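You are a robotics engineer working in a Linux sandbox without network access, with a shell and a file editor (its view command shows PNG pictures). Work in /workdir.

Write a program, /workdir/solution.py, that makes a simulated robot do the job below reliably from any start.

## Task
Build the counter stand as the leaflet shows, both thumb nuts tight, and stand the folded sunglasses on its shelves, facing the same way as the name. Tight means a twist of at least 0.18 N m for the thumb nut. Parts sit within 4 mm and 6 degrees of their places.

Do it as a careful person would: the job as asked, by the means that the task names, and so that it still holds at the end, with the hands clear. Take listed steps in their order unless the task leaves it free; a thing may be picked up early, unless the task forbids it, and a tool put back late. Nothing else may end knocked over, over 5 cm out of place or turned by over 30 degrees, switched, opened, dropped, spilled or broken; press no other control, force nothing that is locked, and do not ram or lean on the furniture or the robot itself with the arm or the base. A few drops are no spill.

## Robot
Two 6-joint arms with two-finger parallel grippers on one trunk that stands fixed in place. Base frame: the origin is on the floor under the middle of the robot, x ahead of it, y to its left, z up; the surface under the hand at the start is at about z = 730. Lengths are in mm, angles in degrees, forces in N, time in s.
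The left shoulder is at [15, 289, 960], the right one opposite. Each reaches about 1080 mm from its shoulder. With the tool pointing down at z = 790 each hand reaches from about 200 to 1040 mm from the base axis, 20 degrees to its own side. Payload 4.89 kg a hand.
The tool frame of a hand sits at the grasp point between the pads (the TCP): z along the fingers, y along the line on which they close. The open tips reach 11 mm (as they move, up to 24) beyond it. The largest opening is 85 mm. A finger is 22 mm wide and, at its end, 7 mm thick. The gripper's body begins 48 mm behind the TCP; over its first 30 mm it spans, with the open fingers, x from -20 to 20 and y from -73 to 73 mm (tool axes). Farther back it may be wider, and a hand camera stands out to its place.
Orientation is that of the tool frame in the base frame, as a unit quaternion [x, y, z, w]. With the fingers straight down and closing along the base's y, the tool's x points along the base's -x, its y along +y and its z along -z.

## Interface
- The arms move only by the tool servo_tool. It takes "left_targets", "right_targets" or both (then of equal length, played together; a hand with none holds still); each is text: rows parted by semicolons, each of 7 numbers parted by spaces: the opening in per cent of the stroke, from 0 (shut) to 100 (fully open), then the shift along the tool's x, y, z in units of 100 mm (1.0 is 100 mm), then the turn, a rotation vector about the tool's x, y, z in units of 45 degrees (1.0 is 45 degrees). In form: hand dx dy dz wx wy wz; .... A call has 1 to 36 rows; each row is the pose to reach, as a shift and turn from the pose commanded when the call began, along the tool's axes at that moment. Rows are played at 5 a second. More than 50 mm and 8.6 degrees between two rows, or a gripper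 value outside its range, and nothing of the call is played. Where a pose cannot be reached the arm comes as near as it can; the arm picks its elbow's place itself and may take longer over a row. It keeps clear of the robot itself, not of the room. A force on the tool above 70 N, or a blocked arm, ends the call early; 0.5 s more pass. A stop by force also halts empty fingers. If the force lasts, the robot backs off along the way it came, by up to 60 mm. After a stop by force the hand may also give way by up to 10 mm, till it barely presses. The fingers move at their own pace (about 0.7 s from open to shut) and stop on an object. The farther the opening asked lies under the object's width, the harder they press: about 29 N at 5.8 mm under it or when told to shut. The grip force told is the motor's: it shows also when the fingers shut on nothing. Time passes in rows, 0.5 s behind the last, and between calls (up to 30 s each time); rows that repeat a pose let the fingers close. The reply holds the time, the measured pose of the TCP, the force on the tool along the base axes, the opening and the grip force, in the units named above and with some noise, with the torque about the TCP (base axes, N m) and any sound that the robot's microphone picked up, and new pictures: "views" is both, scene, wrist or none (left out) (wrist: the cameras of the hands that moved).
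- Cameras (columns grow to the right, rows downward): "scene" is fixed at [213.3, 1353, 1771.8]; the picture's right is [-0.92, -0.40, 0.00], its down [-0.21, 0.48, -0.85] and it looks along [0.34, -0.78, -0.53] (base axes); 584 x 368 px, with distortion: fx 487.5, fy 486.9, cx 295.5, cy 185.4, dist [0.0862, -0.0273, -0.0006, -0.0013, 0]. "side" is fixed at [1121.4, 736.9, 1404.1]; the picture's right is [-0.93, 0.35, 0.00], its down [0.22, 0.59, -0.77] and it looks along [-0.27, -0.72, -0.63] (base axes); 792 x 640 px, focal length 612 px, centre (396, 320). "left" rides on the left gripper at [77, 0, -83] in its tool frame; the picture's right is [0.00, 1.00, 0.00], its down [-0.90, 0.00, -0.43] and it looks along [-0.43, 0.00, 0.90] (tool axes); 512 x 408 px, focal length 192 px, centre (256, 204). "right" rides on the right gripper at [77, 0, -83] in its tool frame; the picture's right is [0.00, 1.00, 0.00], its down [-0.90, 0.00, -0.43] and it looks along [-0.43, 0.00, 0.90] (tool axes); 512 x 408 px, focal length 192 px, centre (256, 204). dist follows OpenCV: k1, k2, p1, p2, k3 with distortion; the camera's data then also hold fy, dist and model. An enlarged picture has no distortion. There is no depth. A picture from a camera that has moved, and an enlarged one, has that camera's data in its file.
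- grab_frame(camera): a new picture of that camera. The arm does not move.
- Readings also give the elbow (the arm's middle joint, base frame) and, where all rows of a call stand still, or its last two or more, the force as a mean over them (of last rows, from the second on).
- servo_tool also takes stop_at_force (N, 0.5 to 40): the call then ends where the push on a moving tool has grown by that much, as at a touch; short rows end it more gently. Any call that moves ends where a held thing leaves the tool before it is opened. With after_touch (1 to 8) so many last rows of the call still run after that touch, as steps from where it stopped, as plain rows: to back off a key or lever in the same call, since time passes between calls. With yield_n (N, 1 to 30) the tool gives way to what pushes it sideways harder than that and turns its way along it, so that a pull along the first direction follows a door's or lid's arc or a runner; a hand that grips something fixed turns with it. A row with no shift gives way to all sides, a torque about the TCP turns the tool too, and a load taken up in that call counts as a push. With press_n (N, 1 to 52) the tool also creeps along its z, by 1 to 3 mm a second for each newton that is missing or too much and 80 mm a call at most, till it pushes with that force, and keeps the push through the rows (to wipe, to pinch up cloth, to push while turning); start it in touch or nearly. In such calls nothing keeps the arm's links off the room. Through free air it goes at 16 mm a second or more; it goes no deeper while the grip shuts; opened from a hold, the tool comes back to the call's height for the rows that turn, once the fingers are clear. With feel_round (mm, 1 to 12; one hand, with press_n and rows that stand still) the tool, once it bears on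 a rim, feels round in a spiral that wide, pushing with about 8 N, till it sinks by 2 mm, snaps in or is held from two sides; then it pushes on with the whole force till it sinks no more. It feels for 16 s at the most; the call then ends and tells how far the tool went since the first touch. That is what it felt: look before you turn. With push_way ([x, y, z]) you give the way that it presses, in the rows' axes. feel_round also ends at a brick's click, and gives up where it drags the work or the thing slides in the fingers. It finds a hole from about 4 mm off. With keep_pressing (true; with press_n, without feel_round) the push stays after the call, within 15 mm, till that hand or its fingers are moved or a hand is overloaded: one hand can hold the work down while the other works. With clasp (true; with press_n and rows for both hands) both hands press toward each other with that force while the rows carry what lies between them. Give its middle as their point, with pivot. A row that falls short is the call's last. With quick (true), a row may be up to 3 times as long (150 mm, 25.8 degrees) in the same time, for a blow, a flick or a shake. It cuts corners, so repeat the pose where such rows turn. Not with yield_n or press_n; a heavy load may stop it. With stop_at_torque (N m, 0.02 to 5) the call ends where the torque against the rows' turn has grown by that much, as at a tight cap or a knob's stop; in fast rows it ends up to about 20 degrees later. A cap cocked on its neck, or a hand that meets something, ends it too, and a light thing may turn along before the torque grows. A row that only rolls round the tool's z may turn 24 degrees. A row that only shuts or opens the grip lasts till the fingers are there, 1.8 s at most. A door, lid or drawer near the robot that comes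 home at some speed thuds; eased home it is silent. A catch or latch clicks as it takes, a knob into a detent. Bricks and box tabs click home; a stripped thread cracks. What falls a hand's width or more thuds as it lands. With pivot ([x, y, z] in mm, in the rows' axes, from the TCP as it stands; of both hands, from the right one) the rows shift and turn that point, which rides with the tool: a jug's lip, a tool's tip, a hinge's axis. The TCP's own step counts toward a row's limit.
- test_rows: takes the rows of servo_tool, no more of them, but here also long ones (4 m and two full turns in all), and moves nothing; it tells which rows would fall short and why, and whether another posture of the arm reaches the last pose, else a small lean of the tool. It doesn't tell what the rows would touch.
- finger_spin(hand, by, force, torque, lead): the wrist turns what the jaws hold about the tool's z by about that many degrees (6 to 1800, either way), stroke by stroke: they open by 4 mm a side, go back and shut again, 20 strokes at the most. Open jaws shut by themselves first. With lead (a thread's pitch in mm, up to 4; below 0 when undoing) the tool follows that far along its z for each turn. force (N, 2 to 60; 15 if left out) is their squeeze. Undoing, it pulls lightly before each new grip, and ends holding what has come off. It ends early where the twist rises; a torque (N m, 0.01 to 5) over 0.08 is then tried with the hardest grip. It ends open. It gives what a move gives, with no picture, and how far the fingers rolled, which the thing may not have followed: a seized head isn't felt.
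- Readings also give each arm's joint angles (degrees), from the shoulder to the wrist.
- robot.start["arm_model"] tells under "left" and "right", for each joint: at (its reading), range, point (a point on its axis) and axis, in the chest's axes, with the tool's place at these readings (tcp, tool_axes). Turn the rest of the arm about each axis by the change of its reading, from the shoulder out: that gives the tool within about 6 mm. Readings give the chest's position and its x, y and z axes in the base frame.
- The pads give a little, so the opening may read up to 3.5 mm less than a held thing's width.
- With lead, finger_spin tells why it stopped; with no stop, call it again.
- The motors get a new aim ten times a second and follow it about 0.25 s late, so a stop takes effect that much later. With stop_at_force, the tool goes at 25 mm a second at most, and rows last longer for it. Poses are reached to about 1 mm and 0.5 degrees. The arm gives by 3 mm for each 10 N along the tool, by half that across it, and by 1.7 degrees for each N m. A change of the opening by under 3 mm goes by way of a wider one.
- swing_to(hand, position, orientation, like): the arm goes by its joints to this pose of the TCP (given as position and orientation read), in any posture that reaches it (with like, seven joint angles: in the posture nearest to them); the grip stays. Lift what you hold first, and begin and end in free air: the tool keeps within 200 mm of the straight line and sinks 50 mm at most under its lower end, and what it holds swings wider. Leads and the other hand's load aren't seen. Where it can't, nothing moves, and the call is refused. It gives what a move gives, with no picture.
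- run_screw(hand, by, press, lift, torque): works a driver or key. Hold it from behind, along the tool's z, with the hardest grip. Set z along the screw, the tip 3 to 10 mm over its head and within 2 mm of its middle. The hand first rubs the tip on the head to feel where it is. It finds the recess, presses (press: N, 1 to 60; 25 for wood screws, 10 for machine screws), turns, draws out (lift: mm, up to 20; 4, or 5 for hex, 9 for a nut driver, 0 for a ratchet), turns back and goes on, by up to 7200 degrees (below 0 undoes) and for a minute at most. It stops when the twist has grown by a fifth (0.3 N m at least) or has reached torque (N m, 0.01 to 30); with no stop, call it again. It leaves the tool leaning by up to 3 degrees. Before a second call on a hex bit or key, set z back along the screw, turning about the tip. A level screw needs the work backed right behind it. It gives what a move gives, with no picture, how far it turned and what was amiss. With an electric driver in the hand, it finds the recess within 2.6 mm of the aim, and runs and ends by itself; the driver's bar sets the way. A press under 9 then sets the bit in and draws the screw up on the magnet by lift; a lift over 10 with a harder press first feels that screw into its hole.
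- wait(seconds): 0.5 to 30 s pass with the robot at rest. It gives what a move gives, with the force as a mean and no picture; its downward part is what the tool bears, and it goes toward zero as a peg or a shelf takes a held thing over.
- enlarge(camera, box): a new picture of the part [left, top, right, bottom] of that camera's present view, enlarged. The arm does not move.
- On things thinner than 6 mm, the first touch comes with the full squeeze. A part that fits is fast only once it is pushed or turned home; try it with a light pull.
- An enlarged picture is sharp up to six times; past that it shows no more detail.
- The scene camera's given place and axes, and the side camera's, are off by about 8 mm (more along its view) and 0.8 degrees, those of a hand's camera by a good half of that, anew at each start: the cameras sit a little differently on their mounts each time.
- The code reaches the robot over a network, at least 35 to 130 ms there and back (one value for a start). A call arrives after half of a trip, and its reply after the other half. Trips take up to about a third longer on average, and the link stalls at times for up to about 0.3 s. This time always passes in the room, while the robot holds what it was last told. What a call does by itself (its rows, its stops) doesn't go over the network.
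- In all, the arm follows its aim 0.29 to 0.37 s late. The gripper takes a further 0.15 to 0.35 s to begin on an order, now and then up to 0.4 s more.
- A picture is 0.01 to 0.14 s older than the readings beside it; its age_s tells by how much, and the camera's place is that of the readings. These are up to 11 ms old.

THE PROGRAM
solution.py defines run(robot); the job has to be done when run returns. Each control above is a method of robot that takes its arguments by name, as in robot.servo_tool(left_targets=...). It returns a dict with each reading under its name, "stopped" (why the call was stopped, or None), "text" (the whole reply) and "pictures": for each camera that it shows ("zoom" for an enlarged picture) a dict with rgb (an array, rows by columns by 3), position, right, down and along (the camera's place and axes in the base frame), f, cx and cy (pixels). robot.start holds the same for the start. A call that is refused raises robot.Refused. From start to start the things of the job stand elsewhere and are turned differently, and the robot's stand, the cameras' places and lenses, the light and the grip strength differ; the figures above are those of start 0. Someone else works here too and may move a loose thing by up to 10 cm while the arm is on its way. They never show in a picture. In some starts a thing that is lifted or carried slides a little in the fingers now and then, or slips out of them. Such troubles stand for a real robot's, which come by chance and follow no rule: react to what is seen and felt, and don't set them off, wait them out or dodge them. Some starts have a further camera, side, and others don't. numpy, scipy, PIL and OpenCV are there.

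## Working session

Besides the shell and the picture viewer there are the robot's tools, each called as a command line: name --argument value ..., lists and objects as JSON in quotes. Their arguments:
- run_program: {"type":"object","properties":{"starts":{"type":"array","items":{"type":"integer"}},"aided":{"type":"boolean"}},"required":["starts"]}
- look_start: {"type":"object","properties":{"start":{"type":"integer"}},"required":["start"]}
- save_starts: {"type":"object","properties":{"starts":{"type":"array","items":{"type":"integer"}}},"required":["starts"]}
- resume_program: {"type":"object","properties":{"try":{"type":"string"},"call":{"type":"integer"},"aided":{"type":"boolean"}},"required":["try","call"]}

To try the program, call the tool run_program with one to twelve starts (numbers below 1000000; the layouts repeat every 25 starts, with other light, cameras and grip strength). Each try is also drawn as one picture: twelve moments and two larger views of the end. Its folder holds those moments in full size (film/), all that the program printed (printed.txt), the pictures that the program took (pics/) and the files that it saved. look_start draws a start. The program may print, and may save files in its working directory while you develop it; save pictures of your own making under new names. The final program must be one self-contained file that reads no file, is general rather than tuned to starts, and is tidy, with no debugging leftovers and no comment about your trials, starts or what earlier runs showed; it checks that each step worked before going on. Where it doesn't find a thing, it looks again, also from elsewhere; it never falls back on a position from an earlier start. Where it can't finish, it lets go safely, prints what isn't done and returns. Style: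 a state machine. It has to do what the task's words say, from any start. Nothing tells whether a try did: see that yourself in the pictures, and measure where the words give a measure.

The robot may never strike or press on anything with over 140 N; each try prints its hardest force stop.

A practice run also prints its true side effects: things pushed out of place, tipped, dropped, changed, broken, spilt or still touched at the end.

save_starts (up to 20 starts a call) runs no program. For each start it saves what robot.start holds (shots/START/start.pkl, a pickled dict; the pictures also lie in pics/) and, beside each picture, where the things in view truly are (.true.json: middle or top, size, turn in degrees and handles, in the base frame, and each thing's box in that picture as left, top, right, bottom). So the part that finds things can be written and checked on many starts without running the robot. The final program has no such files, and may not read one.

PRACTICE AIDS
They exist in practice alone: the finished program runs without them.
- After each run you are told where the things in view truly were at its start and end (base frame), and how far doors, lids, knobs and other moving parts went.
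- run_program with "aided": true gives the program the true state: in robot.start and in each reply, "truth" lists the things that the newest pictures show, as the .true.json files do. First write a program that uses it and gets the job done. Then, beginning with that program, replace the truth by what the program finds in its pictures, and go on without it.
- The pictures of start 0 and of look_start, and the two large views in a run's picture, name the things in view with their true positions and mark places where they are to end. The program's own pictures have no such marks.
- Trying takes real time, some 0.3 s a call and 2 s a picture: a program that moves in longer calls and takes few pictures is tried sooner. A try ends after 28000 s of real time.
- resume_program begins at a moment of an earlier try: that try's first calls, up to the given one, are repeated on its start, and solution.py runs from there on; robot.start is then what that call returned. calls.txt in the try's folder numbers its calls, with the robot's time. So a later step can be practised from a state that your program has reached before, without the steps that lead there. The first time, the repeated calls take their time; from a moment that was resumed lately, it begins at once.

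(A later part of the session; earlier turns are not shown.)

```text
                                                                                                                                                                                                                                                                                                                                                                                                                                                                                                                                                                                                                                                                                                                                                                                                                                                                                                                                                                                                                                                                                                                                                                                                                                                                                                                                                                                                                                                                                                                                                                                                                                                                                                                                                                                                                                                                                                                                                                                                                                                                                
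t=1221 done 12/12 rss 205 cpu 225
263 mount: the shelf slipped out of the hand
263 recover shelf
269 search shelf
478 take: the nut is no longer between the fingers
478 recover nut
853 approach: the right arm did not arrive
853 recover upright

start 48: the program ran to its end; ended at 1281 s after 612 calls; force stops 0; side effects: none; picture: runs/018_start48/film.png
truly, at the start (base frame, mm): concrete foot middle [833.0, -170.0, 748.0], turned -95.0 degrees; short maple post middle [767.0, 176.0, 787.0], turned -87.0 degrees; small shelf middle [692.0, -604.0, 740.0], turned 84.0 degrees; sample sunglasses middle [679.0, -42.0, 752.0], turned -122.0 degrees; long maple post middle [772.0, 86.0, 814.0], turned -87.0 degrees; small shelf middle [760.0, -449.0, 740.0], turned -14.0 degrees; sample sunglasses middle [710.0, -282.0, 751.0], turned -83.0 degrees; grooved upright middle [841.0, 180.0, 825.0], turned -87.0 degrees; grooved upright middle [847.0, 90.0, 825.0], turned 93.0 degrees; mirror panel middle [922.0, 140.0, 801.0], turned -87.0 degrees; name board middle [1044.0, -300.0, 746.0], turned 177.0 degrees; thumb nut middle [1002.0, -523.0, 738.0], turned 41.0 degrees; thumb nut middle [642.0, -252.0, 738.0], turned -82.0 degrees; drilled block middle [841.0, 135.0, 743.0], turned -87.0 degrees; orange sample sunglasses left temple middle [688.0, -44.0, 757.0], turned to 88.0 degrees (shut 88.0, open 0.0); orange sample sunglasses right temple middle [689.0, -53.0, 757.0], turned to 87.6 degrees (shut 88.0, open 0.0)
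truly, at the end (base frame, mm): concrete foot middle [833.0, -170.0, 748.0], turned -95.0 degrees; short maple post middle [834.0, -81.0, 789.0], turned -95.0 degrees; small shelf middle [795.0, -254.0, 873.0], turned -95.0 degrees; sample sunglasses middle [795.0, -76.0, 835.0], turned -93.0 degrees; long maple post middle [817.0, -256.0, 816.0], turned 175.0 degrees; small shelf middle [813.0, -78.0, 818.0], turned -95.0 degrees; sample sunglasses middle [710.0, -282.0, 751.0], turned -83.0 degrees; grooved upright middle [886.0, -112.0, 827.0], turned -95.0 degrees; grooved upright middle [875.0, -235.0, 827.0], turned 85.0 degrees; mirror panel middle [880.0, -174.0, 831.0], turned -95.0 degrees; name board middle [880.0, -173.0, 920.0], turned -95.0 degrees; thumb nut middle [815.0, -256.0, 891.0], turned 164.0 degrees; thumb nut middle [833.0, -80.0, 836.0], turned 3.0 degrees
truly, parts that move: orange sample sunglasses left temple turns from 88 (shut) to 0 (open) degrees: 88 at the start, 88 to 88 on the way, 88 at the end; orange sample sunglasses right temple turns from 88 (shut) to 0 (open) degrees: 87.6 at the start, 87.6 to 87.9 on the way, 87.6 at the end; white sample sunglasses left temple turns from 88 (shut) to 0 (open) degrees: 88 at the start, 88 to 88 on the way, 88 at the end; white sample sunglasses right temple turns from 88 (shut) to 0 (open) degrees: 87.6 at the start, 87.6 to 87.6 on the way, 87.6 at the end
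 0.   0.  -0.3] | true [-0.4  1.  -0.5] yaw -0 tilt 0
     #130 find white glasses q0.79 a0.56 s3.62 at [ 710.4 -283.1  730. ] up [0. 0. 1.] | true [-0.4  1.1 -0.5] yaw -0 tilt 0
1280 GIVE_UP white glasses
1280 RECOVER white glasses
Not done: white glasses
                                                                                                                                                                                                                                                                                                                                                                                                                                                                                                                                                                                                                                                                                                                                                                                                                                                                                                                                                                                                                                                                                                                                                                                                                                                                                                                                                                                                                                                                                                                                                                                                                                                                                                                                                                                                                                                                                                                                                                                                                                                                                
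t=1280 done 11/12 rss 207 cpu 290
935 mount heard: thud
935 mount: the board slipped out of the hand
935 recover board
940 search board
1136 search white glasses
1199 search white glasses
1280 give_up white glasses
1280 recover white glasses

start 49: the program ran to its end; ended at 1147 s after 588 calls; force stops 0; side effects: none; picture: runs/018_start49/film.png
truly, at the start (base frame, mm): concrete foot middle [811.0, -22.0, 748.0], turned -82.0 degrees; short maple post middle [802.0, 349.0, 787.0], turned -101.0 degrees; small shelf middle [786.0, -334.0, 740.0], turned -101.0 degrees; sample sunglasses middle [683.0, 18.0, 752.0], turned -94.0 degrees; long maple post middle [784.0, 261.0, 814.0], turned -101.0 degrees; small shelf middle [923.0, -363.0, 740.0], turned -77.0 degrees; sample sunglasses middle [678.0, -158.0, 751.0], turned -92.0 degrees; grooved upright middle [875.0, 335.0, 825.0], turned -101.0 degrees; grooved upright middle [858.0, 246.0, 825.0], turned 79.0 degrees; mirror panel middle [944.0, 275.0, 801.0], turned -101.0 degrees; name board middle [1099.0, -254.0, 746.0], turned 78.0 degrees; thumb nut middle [633.0, 2.0, 738.0], turned 44.0 degrees; thumb nut middle [648.0, -479.0, 738.0], turned -93.0 degrees; white sample sunglasses right temple middle [692.0, -162.0, 756.0], turned to 87.6 degrees (shut 88.0, open 0.0); white sample sunglasses left temple middle [687.0, -154.0, 756.0], turned to 88.0 degrees (shut 88.0, open 0.0)
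truly, at the end (base frame, mm): concrete foot middle [811.0, -22.0, 748.0], turned -82.0 degrees; short maple post middle [792.0, 65.0, 789.0], turned -82.0 degrees; small shelf middle [792.0, -112.0, 873.0], turned -83.0 degrees; sample sunglasses middle [749.0, 59.0, 835.0], turned -82.0 degrees; long maple post middle [814.0, -110.0, 816.0], turned -82.0 degrees; small shelf middle [771.0, 62.0, 818.0], turned -83.0 degrees; sample sunglasses middle [773.0, -115.0, 889.0], turned -82.0 degrees; grooved upright middle [850.0, 46.0, 827.0], turned -82.0 degrees; grooved upright middle [866.0, -77.0, 827.0], turned 98.0 degrees; mirror panel middle [857.0, -16.0, 831.0], turned 97.0 degrees; name board middle [858.0, -16.0, 920.0], turned -83.0 degrees; thumb nut middle [791.0, 65.0, 836.0], turned 85.0 degrees; thumb nut middle [813.0, -110.0, 891.0], turned -151.0 degrees
truly, parts that move: white sample sunglasses right temple turns from 88 (shut) to 0 (open) degrees: 87.6 at the start, 87.6 to 88 on the way, 87.6 at the end; white sample sunglasses left temple turns from 88 (shut) to 0 (open) degrees: 88 at the start, 88 to 88 on the way, 88 at the end; orange sample sunglasses right temple turns from 88 (shut) to 0 (open) degrees: 87.6 at the start, 87.6 to 88 on the way, 87.6 at the end; orange sample sunglasses left temple turns from 88 (shut) to 0 (open) degrees: 88 at the start, 88 to 88 on the way, 88 at the end
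-1. ] | true [4.8 3.3 0.4] yaw -180 tilt 0
     #125 measure board q0.85 a0.67 s1.79 shift [-0.2 -0.3  0.1] [-0.3 -0.   0.1] | true [0.5 0.  0.3] yaw -0 tilt 0
     #126 measure orange glasses q0.73 a0.47 s1.40 shift [0.7 0.3 0.6] [ 0.8 -0.1 -0.2] | true [-0.3  1.2  0.5] yaw -0 tilt 2
     #127 measure white glasses q0.72 a0.37 s1.58 shift [ 0.1 -0.1  0.8] [ 0.9  0.6 -0.1] | true [ 0.3  0.1 -2.1] yaw -0 tilt 1
The stand is built and the sunglasses stand on it.
                                                                                                                                                                                                                                                                                                                                                                                                                                                                                                                                                                                                                                                                                                                                                                                                                                                                                                                                                                                                                                                                                                                                                                                                                                                                                                                                                                                                                                                                                                                                                                                                                                                                                                                                                                                                                                                                                                                                                                                                               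                                                                 
t=1147 done 12/12 rss 210 cpu 164
```

```bash
cd /workdir; ls; wc -l src/*; cat build.sh; ls runs | tail -30
```

```text
build.sh
dev
pics
runs
shots
solution.py
src
start0
summ.py
summ.txt
   153 src/a_geometry.py
   113 src/b_arm.py
   332 src/c_parts.py
   572 src/d_vision.py
   300 src/e_plan.py
   254 src/f_cell.py
   344 src/g_job.py
  2068 total
#!/bin/bash
# usage: build.sh [extra files appended] -> /workdir/solution.py
cd /workdir; cat src/[a-z]_*.py "$@" > solution.py
014_start8
014_start9
015_start1
015_start11
015_start15
015_start16
015_start17
015_start24
015_start4
015_start5
015_start8
015_start9
016_start11
016_start14
016_start24
016_start4
017_start12
017_start4
017_start8
018_start32
018_start33
018_start35
018_start42
018_start43
018_start44
018_start45
018_start46
018_start47
018_start48
018_start49
```

```bash
cd /workdir; cat src/a_geometry.py src/b_arm.py src/c_parts.py
```

```text
"""Builds the counter stand and stands the sunglasses on it.

Lengths are in mm, angles in degrees, forces in N. A frame is a 4 x 4 matrix; a box is the
matrix that maps the cube [-1, 1]^3 onto it. Leading array axes broadcast throughout.
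"""
import copy
import functools
import itertools
from dataclasses import dataclass, field, replace

import cv2
import numpy as np
from scipy.spatial import ConvexHull
from scipy.spatial.transform import Rotation

# ---------------------------------------------------------------------------- geometry

X, Y, Z = np.eye(3)
CUBE = np.array(list(itertools.product((-1.0, 1.0), repeat=3)))
inv = np.linalg.inv


def frame(place=(0, 0, 0), turn=(0, 0, 0)):
    """Frames from places and rotation vectors."""
    place, turn = np.broadcast_arrays(np.asarray(place, float), np.asarray(turn, float))
    axes = Rotation.from_rotvec(np.radians(turn).reshape(-1, 3)).as_matrix()
    out = np.zeros(place.shape[:-1] + (4, 4))
    out[..., :3, :3] = axes.reshape(place.shape[:-1] + (3, 3))
    out[..., :3, 3] = place
    out[..., 3, 3] = 1
    return out


def about(axis, angles):
    return frame(turn=np.multiply.outer(angles, axis))


def along(axis, lengths):
    return frame(np.multiply.outer(lengths, axis))


def frame_of_axes(place, x, y, z):
    out = frame(place)
    out[:3, :3] = Rotation.from_matrix(np.column_stack([x, y, z])).as_matrix()
    return out


def place_of(frames):
    return frames[..., :3, 3]


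def turn_of(frames):
    vectors = Rotation.from_matrix(frames[..., :3, :3].reshape(-1, 3, 3)).as_rotvec()
    return np.degrees(vectors).reshape(frames.shape[:-2] + (3,))


def length(vectors):
    return np.linalg.norm(vectors, axis=-1)


def unit(vectors):
    return vectors / np.maximum(length(vectors), 1e-9)[..., None]


def apart(a, b):
    """Distance and angle between frames."""
    step = inv(a) @ b
    return length(place_of(step)), length(turn_of(step))


def close(a, b, distance, angle):
    return np.all(np.less(apart(a, b), (distance, angle)))


def blend(a, b, shares):
    """Frames on the straight way from a to b."""
    step = inv(a) @ b
    return a @ frame(np.multiply.outer(shares, place_of(step)), np.multiply.outer(shares, turn_of(step)))


def carry(frames, points):
    """Points (n x 3) taken out of each of the frames."""
    return points @ np.swapaxes(frames[..., :3, :3], -1, -2) + frames[..., None, :3, 3]


def box(*spans):
    """A box from its span along each axis: (low, high), or half its size about zero."""
    low, high = np.array([s if np.ndim(s) else (-s, s) for s in spans], float).T
    out = np.diag([*(high - low) / 2, 1.0])
    out[:3, 3] = (low + high) / 2
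    return out


def bar(start, end, half_width, half_thickness):
    """A box between two points (y, z), half_width wide along x."""
    dy, dz = np.subtract(end, start)
    lie = frame((0, *start), X * np.degrees(np.arctan2(dz, dy)))
    return lie @ box(half_width, (0, np.hypot(dy, dz)), half_thickness)


def clearance(groups, obstacles, enough=30.0):
    """The least gap between each group of boxes and the obstacles, at most `enough`."""
    shape, groups = groups.shape[:-3], groups.reshape((-1,) + groups.shape[-3:])
    least = np.full(len(groups), float(enough))
    if not len(groups) or not len(obstacles):
        return least.reshape(shape)
    middle, extent = place_of(groups), np.abs(groups[..., :3, :3]).sum(-1) + enough
    for obstacle in obstacles:
        spread = np.abs(obstacle[:3, :3]).sum(-1)
        group, member = np.nonzero((np.abs(middle - obstacle[:3, 3]) < extent + spread).all(-1))
        if len(group):
            np.minimum.at(least, group, gap(groups[group, member], obstacle))
    return least.reshape(shape)


def gap(boxes, other):
    """The gaps between boxes and one other box, by separating axes (below zero: overlap)."""
    half = length(other[:3, :3].T)
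    axes = other[:3, :3] / half
    offset = (place_of(boxes) - other[:3, 3]) @ axes
    edges = np.swapaxes(boxes[:, :3, :3], 1, 2) @ axes
    own = unit(edges)
    fixed = np.broadcast_to(np.eye(3), own.shape)
    normals = np.concatenate([own, fixed, unit(np.cross(own[:, :, None], fixed[:, None])).reshape(-1, 9, 3)], 1)
    gaps = (np.abs(normals @ offset[..., None])[..., 0] - np.abs(normals) @ half
            - np.abs(normals @ np.swapaxes(edges, 1, 2)).sum(-1))
    return np.where(length(normals) > 0.5, gaps, -np.inf).max(1)


def first_hit(starts, rays, boxes):
    """After how many of its own lengths each ray meets a box (inf: never)."""
    nearest = np.full(np.broadcast_shapes(starts.shape, rays.shape)[:-1], np.inf)
    for inverse in inv(boxes):
        origin, way = carry(inverse, starts), rays @ inverse[:3, :3].T
        way = np.where(np.abs(way) < 1e-9, 1e-9, way)
        low, high = (-1 - origin) / way, (1 - origin) / way
        enter, leave = np.maximum(np.minimum(low, high).max(-1), 0), np.maximum(low, high).min(-1)
        nearest = np.where(enter < leave, np.minimum(nearest, enter), nearest)
    return nearest


def hidden(eyes, points, boxes, slack=0.8):
    """Whether boxes lie between each eye and the points, ending over `slack` short of them."""
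    rays = eyes[..., None, :] - points
    return first_hit(points + slack * unit(rays), rays, boxes) < 1


def grown(boxes, margin):
    out = boxes.copy()
    out[..., :3, :3] *= 1 + margin / np.linalg.norm(boxes[..., :3, :3], axis=-2, keepdims=True)
    return out


# ---------------------------------------------------------------------------- the arms

UPPER_ARM, FOREARM, WRIST_OFFSET, WRIST_LINK, HAND_LENGTH = 425.0, 392.0, 134.0, 100.0, 242.0
JOINT_LOW = np.array([-120, -70, 12, -55, 18, -170])
JOINT_HIGH = np.array([120, 105, 155, 262, 162, 170])
STROKE = 85.0
TABLE_HEIGHT = 730.0
CAMERA_MOUNT = frame_of_axes((77, 0, -83), Y, (-0.9027, 0, -0.4303), (-0.4303, 0, 0.9027))
TRUNK = box((-150, 150), 520, (0, 820))


def finger_reach(opening):
    """How far the finger tips stand beyond the TCP."""
    return np.sqrt(57.15 ** 2 - (opening / 2 - 5.5) ** 2) - 32.85


@functools.cache
def gripper_boxes(opening):
    """The gripper in the tool frame; the two pads come first."""
    y, tip = opening / 2, finger_reach(opening)
    knuckle = (57 + 0.07 * opening, -63 - 0.28 * opening)
    finger = np.array([box(11, (y, y + 7), (tip - 38, tip)),
                       bar((y + 7, tip - 24), (y + 24, tip - 51), 13, 5),
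                       box(14, (y + 1, y + 30), (tip - 57, tip - 40)),
                       bar((y + 25, tip - 51), knuckle, 14, 7),
                       bar((13, -77), (y + 7, tip - 46), 20, 6)])
    fingers = np.stack([finger, about(Z, 180) @ finger], 1).reshape(-1, 4, 4)
    body = [box(20, 63, (-92, -62)), box(31, 36, (-80, -60)), box(38, 42, (-150, -78)),
            box((-56, -30), 18, (-124, -84)), box((37, 75), 8, (-130, -102)), CAMERA_MOUNT @ box(15, 15, (-30, -3))]
    return np.concatenate([fingers, body])


class Arm:
    """One arm: its kinematics, its readings and the pose that it was last told.

    `load` is the thing in its hand, `grip` the grip meant for it and `hold` the tool's frame as seen in the thing's.
    `errors` are the shift and turn of its camera on the mount.
    """

    def __init__(self, name, start):
        self.name = name
        self.side = 1 if name == "left" else -1
        chest = np.round(start["chest position"])
        self.base = chest + start["arm_model"][name]["point"][0]
        self.errors = np.zeros(6)
        self.table_tone = np.zeros(3, np.float32)
        self.landmarks = []
        self.load = self.grip = self.hold = None
        self.read(start)
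        self.command = self.tool
        self.opening = STROKE

    def read(self, reply):
        def value(key):
            return np.array(reply[f"{self.name}_{key}"], float)

        self.tool = frame(value("position"), np.degrees(Rotation.from_quat(value("orientation")).as_rotvec()))
        self.joints = np.delete(value("joint angles"), 2)
        self.width, self.squeeze = float(value("gripper_width")), float(value("finger_force"))
        self.force, self.torque = value("force"), value("torque")

    @property
    def holding(self):
        return self.width > 1.5 and self.squeeze > 2.5

    def turn_load(self, turn):
        """Takes the load to be turned within its own outline."""
        self.hold, self.grip = inv(turn) @ self.hold, replace(self.grip, tool=inv(turn) @ self.grip.tool)

    def solve(self, tools):
        """Joint angles for tool frames, and their distance from the limits (below zero: out of reach)."""
        x, z = tools[..., :3, 0], tools[..., :3, 2]
        wrist = place_of(tools) - HAND_LENGTH * z - self.base
        radius = np.maximum(length(wrist[..., :2]), WRIST_OFFSET + 1)
        heading = np.arctan2(wrist[..., 1], wrist[..., 0]) + self.side * np.arcsin(WRIST_OFFSET / radius)
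        ahead = np.stack([np.cos(heading), np.sin(heading), 0 * heading], -1)
        bend = np.arccos(np.clip(-self.side * (z * np.cross(Z, ahead)).sum(-1), -1, 1))
        pitch = np.arctan2(-z[..., 2], (z * ahead).sum(-1))
        link = np.sin(pitch)[..., None] * ahead + np.cos(pitch)[..., None] * Z
        rest = wrist - WRIST_LINK * link
        out, up = (rest * ahead).sum(-1), rest[..., 2]
        cosine = (out ** 2 + up ** 2 - UPPER_ARM ** 2 - FOREARM ** 2) / (2 * UPPER_ARM * FOREARM)
        elbow = np.arccos(np.clip(cosine, -1, 1))
        shoulder = np.arctan2(out, up) - np.arctan2(FOREARM * np.sin(elbow), UPPER_ARM + FOREARM * np.cos(elbow))
        roll = np.arctan2(self.side * (np.cross(link, x) * z).sum(-1), -(link * x).sum(-1))
        joints = np.degrees(np.stack([-self.side * heading, shoulder, elbow,
                                      shoulder + elbow + np.pi / 2 - pitch, bend, roll], -1))
        return joints, np.minimum(joints - JOINT_LOW, JOINT_HIGH - joints).min(-1)

    def links(self, joints):
        """The tool frames for joint angles, and the boxes of the arm's links."""
        q, s = np.moveaxis(joints, -1, 0), self.side
        upper = frame(self.base) @ about(Z, -s * q[0]) @ about(Y, q[1])
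        fore = upper @ along(Z, UPPER_ARM) @ about(Y, q[2])
        wrist = fore @ along(Z, FOREARM) @ about(Y, 90 - q[3])
        hand = wrist @ frame((0, -s * WRIST_OFFSET, WRIST_LINK)) @ about(Z, s * (q[4] - 90)) @ about(Y, 90)
        tools = hand @ about(Z, -s * q[5]) @ along(Z, HAND_LENGTH)
        inward = along(Y, -s * WRIST_OFFSET)
        boxes = [upper @ inward @ box(62, 68, (-60, UPPER_ARM + 60)), fore @ box(62, 68, 62),
                 fore @ box(46, 52, (0, FOREARM + 46)), wrist @ box(46, 75, 46),
                 wrist @ inward @ box(44, 52, (-62, 60)), hand @ box(44, 44, (-62, 95))]
        return tools, np.stack(boxes, -3)

    def boxes(self, joints, hand_boxes):
        """The boxes of the arm's links and of what rides on its tool frame."""
        tools, links = self.links(joints)
        return np.concatenate([links, tools[..., None, :, :] @ hand_boxes], -3)

    def body(self):
        """The boxes of the arm and its gripper as they stand."""
        return self.boxes(self.solve(self.tool)[0], gripper_boxes(min(round(self.width), STROKE)))


# ---------------------------------------------------------------------------- the parts
# Each part's frame has its origin at the bottom, z up and the front towards -y.

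PICK_SLACK, RELEASE_SLACK = 18.0, 10.0
LYING_LEANS = [side * lean for side in (-1, 1) for lean in range(45, 136, 15)]


@dataclass(eq=False)
class Grip:
    """A way to hold a part: the tool frame in the part's frame."""
    tool: np.ndarray
    width: float
    cost: float = 0.0
    spot: tuple = (0, 0, 0)
    slack: float = PICK_SLACK
    skew: np.ndarray = field(default_factory=frame)

    def opening(self, releasing=False):
        return min(self.width + (min(self.slack, RELEASE_SLACK) if releasing else self.slack), STROKE)

    def leaned(self, angle):
        """The grip turned about the line on which it closes."""
        return replace(self, tool=frame(self.spot, self.tool[:3, 1] * angle) @ frame(np.negative(self.spot)) @ self.tool)

    def taken(self):
        """The grip as the hand comes to it, before the closing fingers turn the part square."""
        return replace(self, tool=self.skew @ self.tool)


def grips_across(axis, width, spots, bites, cost=0.0, leans=range(-180, 180, 15)):
    """Grips that close along `axis` on the spots (place, cost), with the tips `bites` past them."""
    way = Y if axis[2] else -Z
    start = frame_of_axes((0, 0, 0), np.cross(axis, way), axis, way)
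    turns = (start @ about(Y, list(leans))[:, None] @ about(Z, [0, 180])).reshape(-1, 4, 4)
    return [Grip(tool, width, cost + extra + 0.04 * (max(bites) - bite), spot)
            for spot, extra in spots for bite in bites
            for tool in frame(spot) @ turns @ along(Z, bite - finger_reach(width))]


def tools_of(grips):
    return np.array([grip.tool for grip in grips]).reshape(-1, 4, 4)


def prism(radius, span, sides=12):
    """Boxes whose union is a regular prism about z, with its corners at the radius."""
    slab = box(radius * np.cos(np.pi / sides), radius * np.sin(np.pi / sides), span)
    return list(about(Z, np.arange(sides // 2) * 360 / sides) @ slab)


def inside(points, boxes):
    if not len(boxes):
        return np.zeros(len(points), bool)
    return (np.abs(carry(inv(boxes), points)) < 1).all(-1).any(0)


def steps_along(half, spacing):
    """Evenly spread points on the line from -half to half."""
    count = int(np.ceil(2 * length(half) / spacing))
    return np.outer((np.arange(count) + 0.5) / count * 2 - 1, half)


def box_edges(solids, hollows=(), spacing=3.0):
    """The outer edges of the solids less the hollows: rows of a point and the normals on its two sides."""
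    rows = []
    for shape, axis in itertools.product([*solids, *hollows], range(3)):
        way, first, second = np.roll(shape[:3, :3].T, -axis, 0)
        signs = np.array(list(itertools.product((-1, 1), repeat=2)))
        for corner in signs @ [first, second]:
            points = shape[:3, 3] + corner + steps_along(way, spacing)
            probes = [points + 0.2 * side for side in signs @ unit(np.array([first, second]))]
            filled = np.array([inside(probe, solids) & ~inside(probe, hollows) for probe in probes])
            normals = -signs[filled.argmax(0), :, None] * unit(np.array([first, second]))
            rows.append(np.concatenate([points[:, None], normals], 1)[filled.sum(0) == 1])
    return np.concatenate(rows)


def rim_edges(middle, first, second, facing, outer=1, count=32, power=2.0):
    """The edge of an oval with the given half axes, on a face with the normal `facing`. A higher power squares it."""
    angles = np.linspace(0, 2 * np.pi, count, endpoint=False)
    axes, rays = np.array([first, second]), np.column_stack([np.cos(angles), np.sin(angles)])
    points = rays / np.linalg.norm(rays, power, axis=1, keepdims=True)
    normals = unit(np.sign(points) * np.abs(points) ** (power - 1) / length(axes) @ unit(axes))
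    return np.stack([middle + points @ axes, outer * normals, np.tile(facing, (count, 1))], 1)


def limb_edges(radius, heights):
    """The lines on a cylinder about z that can form its outline."""
    turns = about(Z, np.arange(0, 360, 15))[:, :3, :3]
    normals = about(Z, [-7.5, 7.5])[:, :3, 0]
    return np.concatenate([np.array([(radius, 0, z), *normals]) @ np.swapaxes(turns, 1, 2) for z in heights])


def box_faces(solids, spacing):
    """The surface of the solids: rows of a point and its normal, as long as the area that it stands for."""
    rows = []
    for shape, axis, sign in itertools.product(solids, range(3), (-1, 1)):
        out, first, second = np.roll(shape[:3, :3].T, -axis, 0)
        grid = (steps_along(first, spacing)[:, None] + steps_along(second, spacing)).reshape(-1, 3)
        points = shape[:3, 3] + sign * out + grid
        normal = sign * unit(out) * length(first) * length(second) / len(grid)
        rows += [(point, normal) for point in points[~inside(points + 0.2 * unit(normal), solids)]]
    return np.array(rows)


class Shape:
    """What is known of one kind of thing: its solids, its looks and the ways to hold it."""

    def __init__(self, solids, colour, edges=None, faces=None, hull=None, grips=(), symmetry=1):
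        self.solids = np.array(solids)
        self.colour = colour
        self.hull = self.solids if hull is None else np.array(hull)
        self.corners = carry(self.hull, CUBE).reshape(-1, 3)
        self.middle = (self.corners.min(0) + self.corners.max(0)) / 2
        self.radius = length(self.corners - self.middle).max()
        self.edges = box_edges(solids) if edges is None else edges
        self.faces = box_faces(solids, self.radius / 10) if faces is None else faces
        self.tall = np.ptp(self.corners[:, 2]) > 60
        self.turns = about(Z, np.arange(symmetry) * 360 / symmetry)
        self.grips = self.admitted(grips)

    def admitted(self, grips):
        """The grips at which nothing but the pads meets the part."""
        if not grips:
            return []
        opened = np.array([gripper_boxes(grip.opening()) for grip in grips])
        shut = np.array([gripper_boxes(grip.width)[2:] for grip in grips])
        boxes = np.concatenate([opened, along(Z, -20) @ opened, shut], 1)
        tools = tools_of([grip.taken() for grip in grips])
        return list(itertools.compress(grips, clearance(tools[:, None] @ boxes, self.hull, 2) > 0.5))

    def rests(self):
        """The ways in which the part may come to lie on a level surface, upright first."""
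        volumes = np.abs(np.linalg.det(self.solids))
        centre = volumes @ place_of(self.solids) / volumes.sum()
        planes = ConvexHull(carry(self.solids, CUBE).reshape(-1, 3)).equations
        heights = -planes @ (*centre, 1)
        rests = [frame()]
        for height, (*down, offset) in sorted(zip(heights, planes.tolist())):
            stable = height < 40 and (planes @ (*(centre + height * np.array(down)), 1)).max() < 1e-3
            if stable and all(((rest @ self.turns)[:, 2, :3] @ down).min() > -0.85 for rest in rests):
                turn = Rotation.align_vectors([-Z], [down])[0].as_rotvec(degrees=True)
                rests.append(frame(-offset * Z, turn))
        return rests


def post(height):
    spots = [((0, 0, height - 14), 0), ((0, 0, height - 30), 0.15)] + [((0, 0, 60), 0.5)] * (height > 100)
    tenon = [((0, 0, height + 10), 0)]
    grips = [grip for axis in (X, Y) for grip in
             grips_across(axis, 18, spots, [10]) + grips_across(axis, 10.6, tenon, [6], 1.0)
             + grips_across(axis, 18, [((0, 0, z), 0) for z in (height - 14, 52, 20)], [-3, 1, 5], 1.0, LYING_LEANS)]
    body = [box(7, 7, (0, 3)), box(9, 9, (3, height)), box(5.5, 5.5, (height, height + 16.3)),
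            box(3.8, 3.8, (height + 16.3, height + 19))]
    edges = np.concatenate([box_edges(body, spacing=2.5), limb_edges(2.85, height + np.arange(21, 30, 1.5))])
    hull = [box(9, 9, (0, height)), box(5.3, 5.3, (height, height + 18)), box(2.8, 2.8, (height + 17, height + 31))]
    return Shape(body, "maple", edges, hull=hull, grips=grips, symmetry=4)


def stud():
    """The end of a post, in the frame of the nut that is tight on it."""
    edges = np.concatenate([limb_edges(2.85, np.arange(1, 9.5, 0.4)), rim_edges(11 * Z, 2.1 * X, 2.1 * Y, Z, count=16)])
    return Shape(prism(2.6, (0, 9)) + prism(1.9, (9, 11)), None, edges)


def upright():
    spots = [((0, 0, 162), 0), ((0, 0, 140), 0.2), ((0, 0, 105), 0.6)]
    body = [box(7, 7, (0, 3)), box(9, 9, (3, 175)), box(7, 7, (175, 178))]
    grips = [grip for axis, cost in ((Y, 0), (X, 0.1)) for grip in
             grips_across(axis, 18, spots, [10], cost) + grips_across(axis, 18, [((0, 0, z), 0) for z in (140, 90)], [-3, 1, 5], 1.0, LYING_LEANS)]
    return Shape(body, "black", box_edges(body, [box((2.5, 9), 2.6, (28, 175))]), hull=[box(9, 9, (0, 178))], grips=grips)


def shelf():
    lips = [box(79, span, (6, 12)) for span in ((-54, -50.5), (-21.5, -18))]
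    solids = [box(12, 12, (0, 20)), box(13.3, (-18, 12), (0, 6)), box(79, (-54, -18), (0, 6)), *lips]
    grips = (grips_across(X, 24, [((0, 0, 14), 0)], [2, 6])
             + grips_across(Y, 66, [((0, -21, 8), 0)], [-1, 2, 5], 0.3)
             + grips_across(Y, 36, [((x, -36, 8), 0) for x in (-60, -36, 36, 60)], [-1, 2, 5], 3.0))
    return Shape(solids, "black", box_edges(solids, [box(6.2, 6.2, (0, 20))], 2.5), grips=grips)


def nut():
    grips = (grips_across(Y, 27.3, [((0, 0, 10), 0)], [5], 3.0, range(90, 271, 15))
             + grips_across(Y, 16.6, [((0, 0, 2), 0)], [2.2], 3.0, [180]) + grips_across(Y, 27.3, [((0, 0, 15), 0)], [6], 2.0, [0]))
    for lean in range(-60, 61, 10):
        bite = (11 - 11 * np.sin(np.radians(abs(lean)))) / np.cos(np.radians(lean))
        grips += grips_across(Y, 27.3, [((0, 0, 15), 0)], [bite], abs(lean) / 40, [lean])
    rims = [(16, 13.7, Z, 1), (4.5, 13.7, -Z, 1), (0, 8.3, -Z, 1), (16, 3.2, Z, -1), (0, 3.2, -Z, -1)]
    edges = [rim_edges(z * Z, radius * X, radius * Y, facing, outer) for z, radius, facing, outer in rims]
    return Shape(prism(13.5, (4.5, 16)) + prism(8, (0, 4.5)), "brass", np.concatenate(edges + [limb_edges(13.7, range(6, 16))]),
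                 hull=[box(13.6, 13.6, (5, 16)), box(9, 9, (0, 5))], grips=grips, symmetry=14)


def mirror():
    spots = [((0, 0, 116), 0)] + [((x, 0, 116), 0.3) for x in (-22, 22)] + [
        ((x, 0, z), 0.8) for x in (-44, 44) for z in (116, 70)]
    rim = [((x, 0, 124), 0.6) for x in (-32, 32)]
    grips = grips_across(Y, 4, spots, [10]) + grips_across(Y, 4, rim, [7], leans=range(-70, 71, 5))
    return Shape([box(58.5, 2, (0, 130))], None, grips=grips, symmetry=2)


def board():
    spots = [((x, 0, 19), abs(x) / 50) for x in (-62, -30, 0, 30, 62)]
    fallen = grips_across(Z, 32, [((x, 0, 16), 0) for x in (-64, -30, 30, 64)], [0, 8], 2.0)
    return Shape([box(80, 14, (0, 32))], "maple", grips=grips_across(Y, 28, spots, [2, 10]) + fallen)


def sunglasses(colour, height, squareness):
    temple = np.array([bar((0, 32.5), (92, 32), 1.5, 3.5), bar((92, 32), (125, 3), 1.5, 3)])
    frame_parts = along(Z, height / 2 - 21.5) @ np.array([
        *frame((70, 11, 0), 87.7 * Z) @ temple, *frame((-70, 6, 0), -87.5 * Z) @ temple, box(7, 3, (24.5, 33.5)),
        box((65, 71.5), 3, (26.5, 37)), box((-71.5, -65), 3, (26.5, 37)), box((67, 70), (3, 9.5), (29, 36))])
    rims = [rim_edges((x, y, height / 2), (30.5 - inset) * X, (height / 2 - inset) * Z, np.sign(y) * Y, outer, 32, squareness)
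            for x in (-36, 36) for y in (-2.5, 2.5) for inset, outer in ((0, 1), (5, -1))]
    edges = np.concatenate(rims + [box_edges(frame_parts, spacing=5)])
    faces = np.concatenate([np.stack([edges[:, 0] - 1.5 * edges[:, 3 - side], edges[:, side]], 1) for side in (1, 2)])
    lenses = [frame((x, 0, height / 2)) @ box(wide, 1, high) for x in (-36, 36) for wide, high in ((24, 7), (15, 14))]
    grips = [grip for x, depth in ((-54, 12), (-24, 19), (0, 18.3), (36, 17), (54, 16))
             for grip in grips_across(Y, depth, [((x, depth / 2 - 3, 32), abs(x) / 100)], [10])]
    grips += [replace(grip, slack=8, cost=grip.cost + 0.8) for grip in grips]
    grips += grips_across(Z, height, [((x, 0, height / 2), 0) for x in (-36, 36)], [-6, -2, 1.5, 8], 2.0)
    return Shape([*frame_parts, *lenses], colour, edges, faces, grips=grips,
                 hull=[box(71.5, (-3, 16), (27, 43)), box(66, (-3, 16), (0, 27))])


def socket_block(size, places, colour):
    """A slab with square holes; the colour "pit" is that of the holes."""
    slab = [box(size[0] / 2, size[1] / 2, (0, size[2]))]
    holes = [frame((x, y, size[2])) @ box(9.2, 9.2, (-1, 0)) for x, y in places]
    edges = np.concatenate([box_edges(slab, spacing=6), box_edges(slab, holes, 1.6)[len(box_edges(slab, spacing=1.6)):]])
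    return Shape(slab, colour, edges, box_faces(holes, 5) if colour == "pit" else None)


def pads():
    """The light plates of the open fingers, in the tool frame, with the edges that face the camera."""
    tip = finger_reach(STROKE)
    plates = list(about(Z, [0, 180]) @ box(11, STROKE / 2 + np.array([1.7, 6.8]), (tip - 36.9, tip - 2.8)))
    edges = box_edges(plates, spacing=1.0)
    return Shape(plates, None, edges[edges[:, 0, 0] > 10.9])


def easel():
    sheet = [about(X, -30) @ box(210, (0, 3), (0, 308))]
    stand = [bar((156, 262), (280, 0), 210, 2), box(209, (64, 230), (0, 100))]
    return Shape(sheet + stand, "paper", box_edges(sheet, spacing=12), box_faces(sheet, 22))


FOOT_HOLES = np.array([(-88, -6), (88, -6), (-62, 48), (62, 48)], float)
FOOT_HEIGHT = 36.0
FOOT = socket_block((340, 140, FOOT_HEIGHT), FOOT_HOLES, "pit")
BLOCK = socket_block((160, 204, 26), [(-45, -71.5), (45, -71.5), (-45, 3.5), (45, 3.5)], "slate")
BLOCK_PLACES = [("short post", frame((-45, -71.5, 6))), ("long post", frame((45, -71.5, 6))), ("mirror", frame((0, 81, 6))),
                ("upright", frame((-45, 3.5, 6))), ("upright", frame((45, 3.5, 6), 180 * Z))]
SHORT_POST, LONG_POST, STUD, UPRIGHT, SHELF, NUT = post(70), post(125), stud(), upright(), shelf(), nut()
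MIRROR, BOARD, EASEL, PADS = mirror(), board(), easel(), pads()
SHAPES = {"easel": EASEL, "foot": FOOT, "block": BLOCK, "short post": SHORT_POST, "long post": LONG_POST,
          "upright": UPRIGHT, "mirror": MIRROR, "orange glasses": sunglasses("orange", 44, 3.6), "nut": NUT, "board": BOARD,
          "shelf": SHELF, "white glasses": sunglasses("white", 42, 2.25)}


@dataclass
class Mark:
    """Columns of points on a face, whose brightness differs from that `aside` of them by more than `contrast`."""
    points: np.ndarray
    aside: np.ndarray
    inward: np.ndarray
    contrast: float


def flips(height, turns):
    """The ways to turn a part that leave its outline as it is."""
    return (frame(height / 2 * Z) @ about(X, [0, 180])[:, None] @ about(Z, turns) @ frame(-height / 2 * Z)).reshape(-1, 4, 4)


FLIPS = {"board": flips(32, [0, 180]), "upright": flips(178, [0, 90, 180, 270])}
MARKS = {"board": [Mark(np.array([[(x, -14, z) for x in range(-52, 49)] for z in range(10, 23)]), 4 * X, Y, 0.018)]
         + [Mark(np.array([[(side * x, y, 0) for x in range(60, 65)] for y in range(-5, 6)]), 14 * side * X, Z, 0.1)
            for side in (-1, 1)],
         "upright": [Mark(np.array([[(9, 0, z + row) for z in span] for row in range(4)]), 5.7 * side * Y, -X, 0.12)
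                     for span in (range(40, 136, 4), range(154, 170, 2)) for side in (-1, 1)]}


@dataclass(eq=False)
class Thing:
    """A thing on the table, or on its `carrier`, from which it comes free when lifted by `rise`.

    It is `unsure` while its marks have yet to tell which way round it is.
    """
    name: str
    pose: np.ndarray
    carrier: "Thing" = None
    rise: float = 15.0
    unsure: bool = False

    @property
    def shape(self):
        return SHAPES[self.name]

    @property
    def corners(self):
        return carry(self.pose, self.shape.corners)

    @property
    def hull(self):
        return self.pose @ self.shape.hull

    def move_to(self, place):
        self.pose, self.carrier, self.rise = place.pose, place.carrier, place.rise


@dataclass(eq=False)
class Step:
    """One part going to its seat (in the foot's frame), which it enters `entry` higher up.

    `supports` are the numbers of the steps whose parts it goes on, if not on the foot.
    """
    name: str
    seat: np.ndarray
    entry: float
    supports: tuple = ()


STEPS = [Step("short post", frame((-88, -6, 8)), 28), Step("long post", frame((88, -6, 8)), 28),
         Step("shelf", frame((-88, -6, 78)), 31, (0,)), Step("shelf", frame((88, -6, 133)), 31, (1,)),
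         Step("nut", frame((-88, -6, 98)), 11, (2,)), Step("nut", frame((88, -6, 153)), 11, (3,)),
         Step("upright", frame((-62, 48, 8)), 28), Step("upright", frame((62, 48, 8), 180 * Z), 28),
         Step("mirror", frame((0, 48, 36)), 150, (6, 7)), Step("board", frame((0, 48, 174)), 12, (6, 7)),
         Step("orange glasses", frame((-88, -48.5, 84)), 6, (2,)),
         Step("white glasses", frame((88, -48.5, 139)), 6, (3,))]
```

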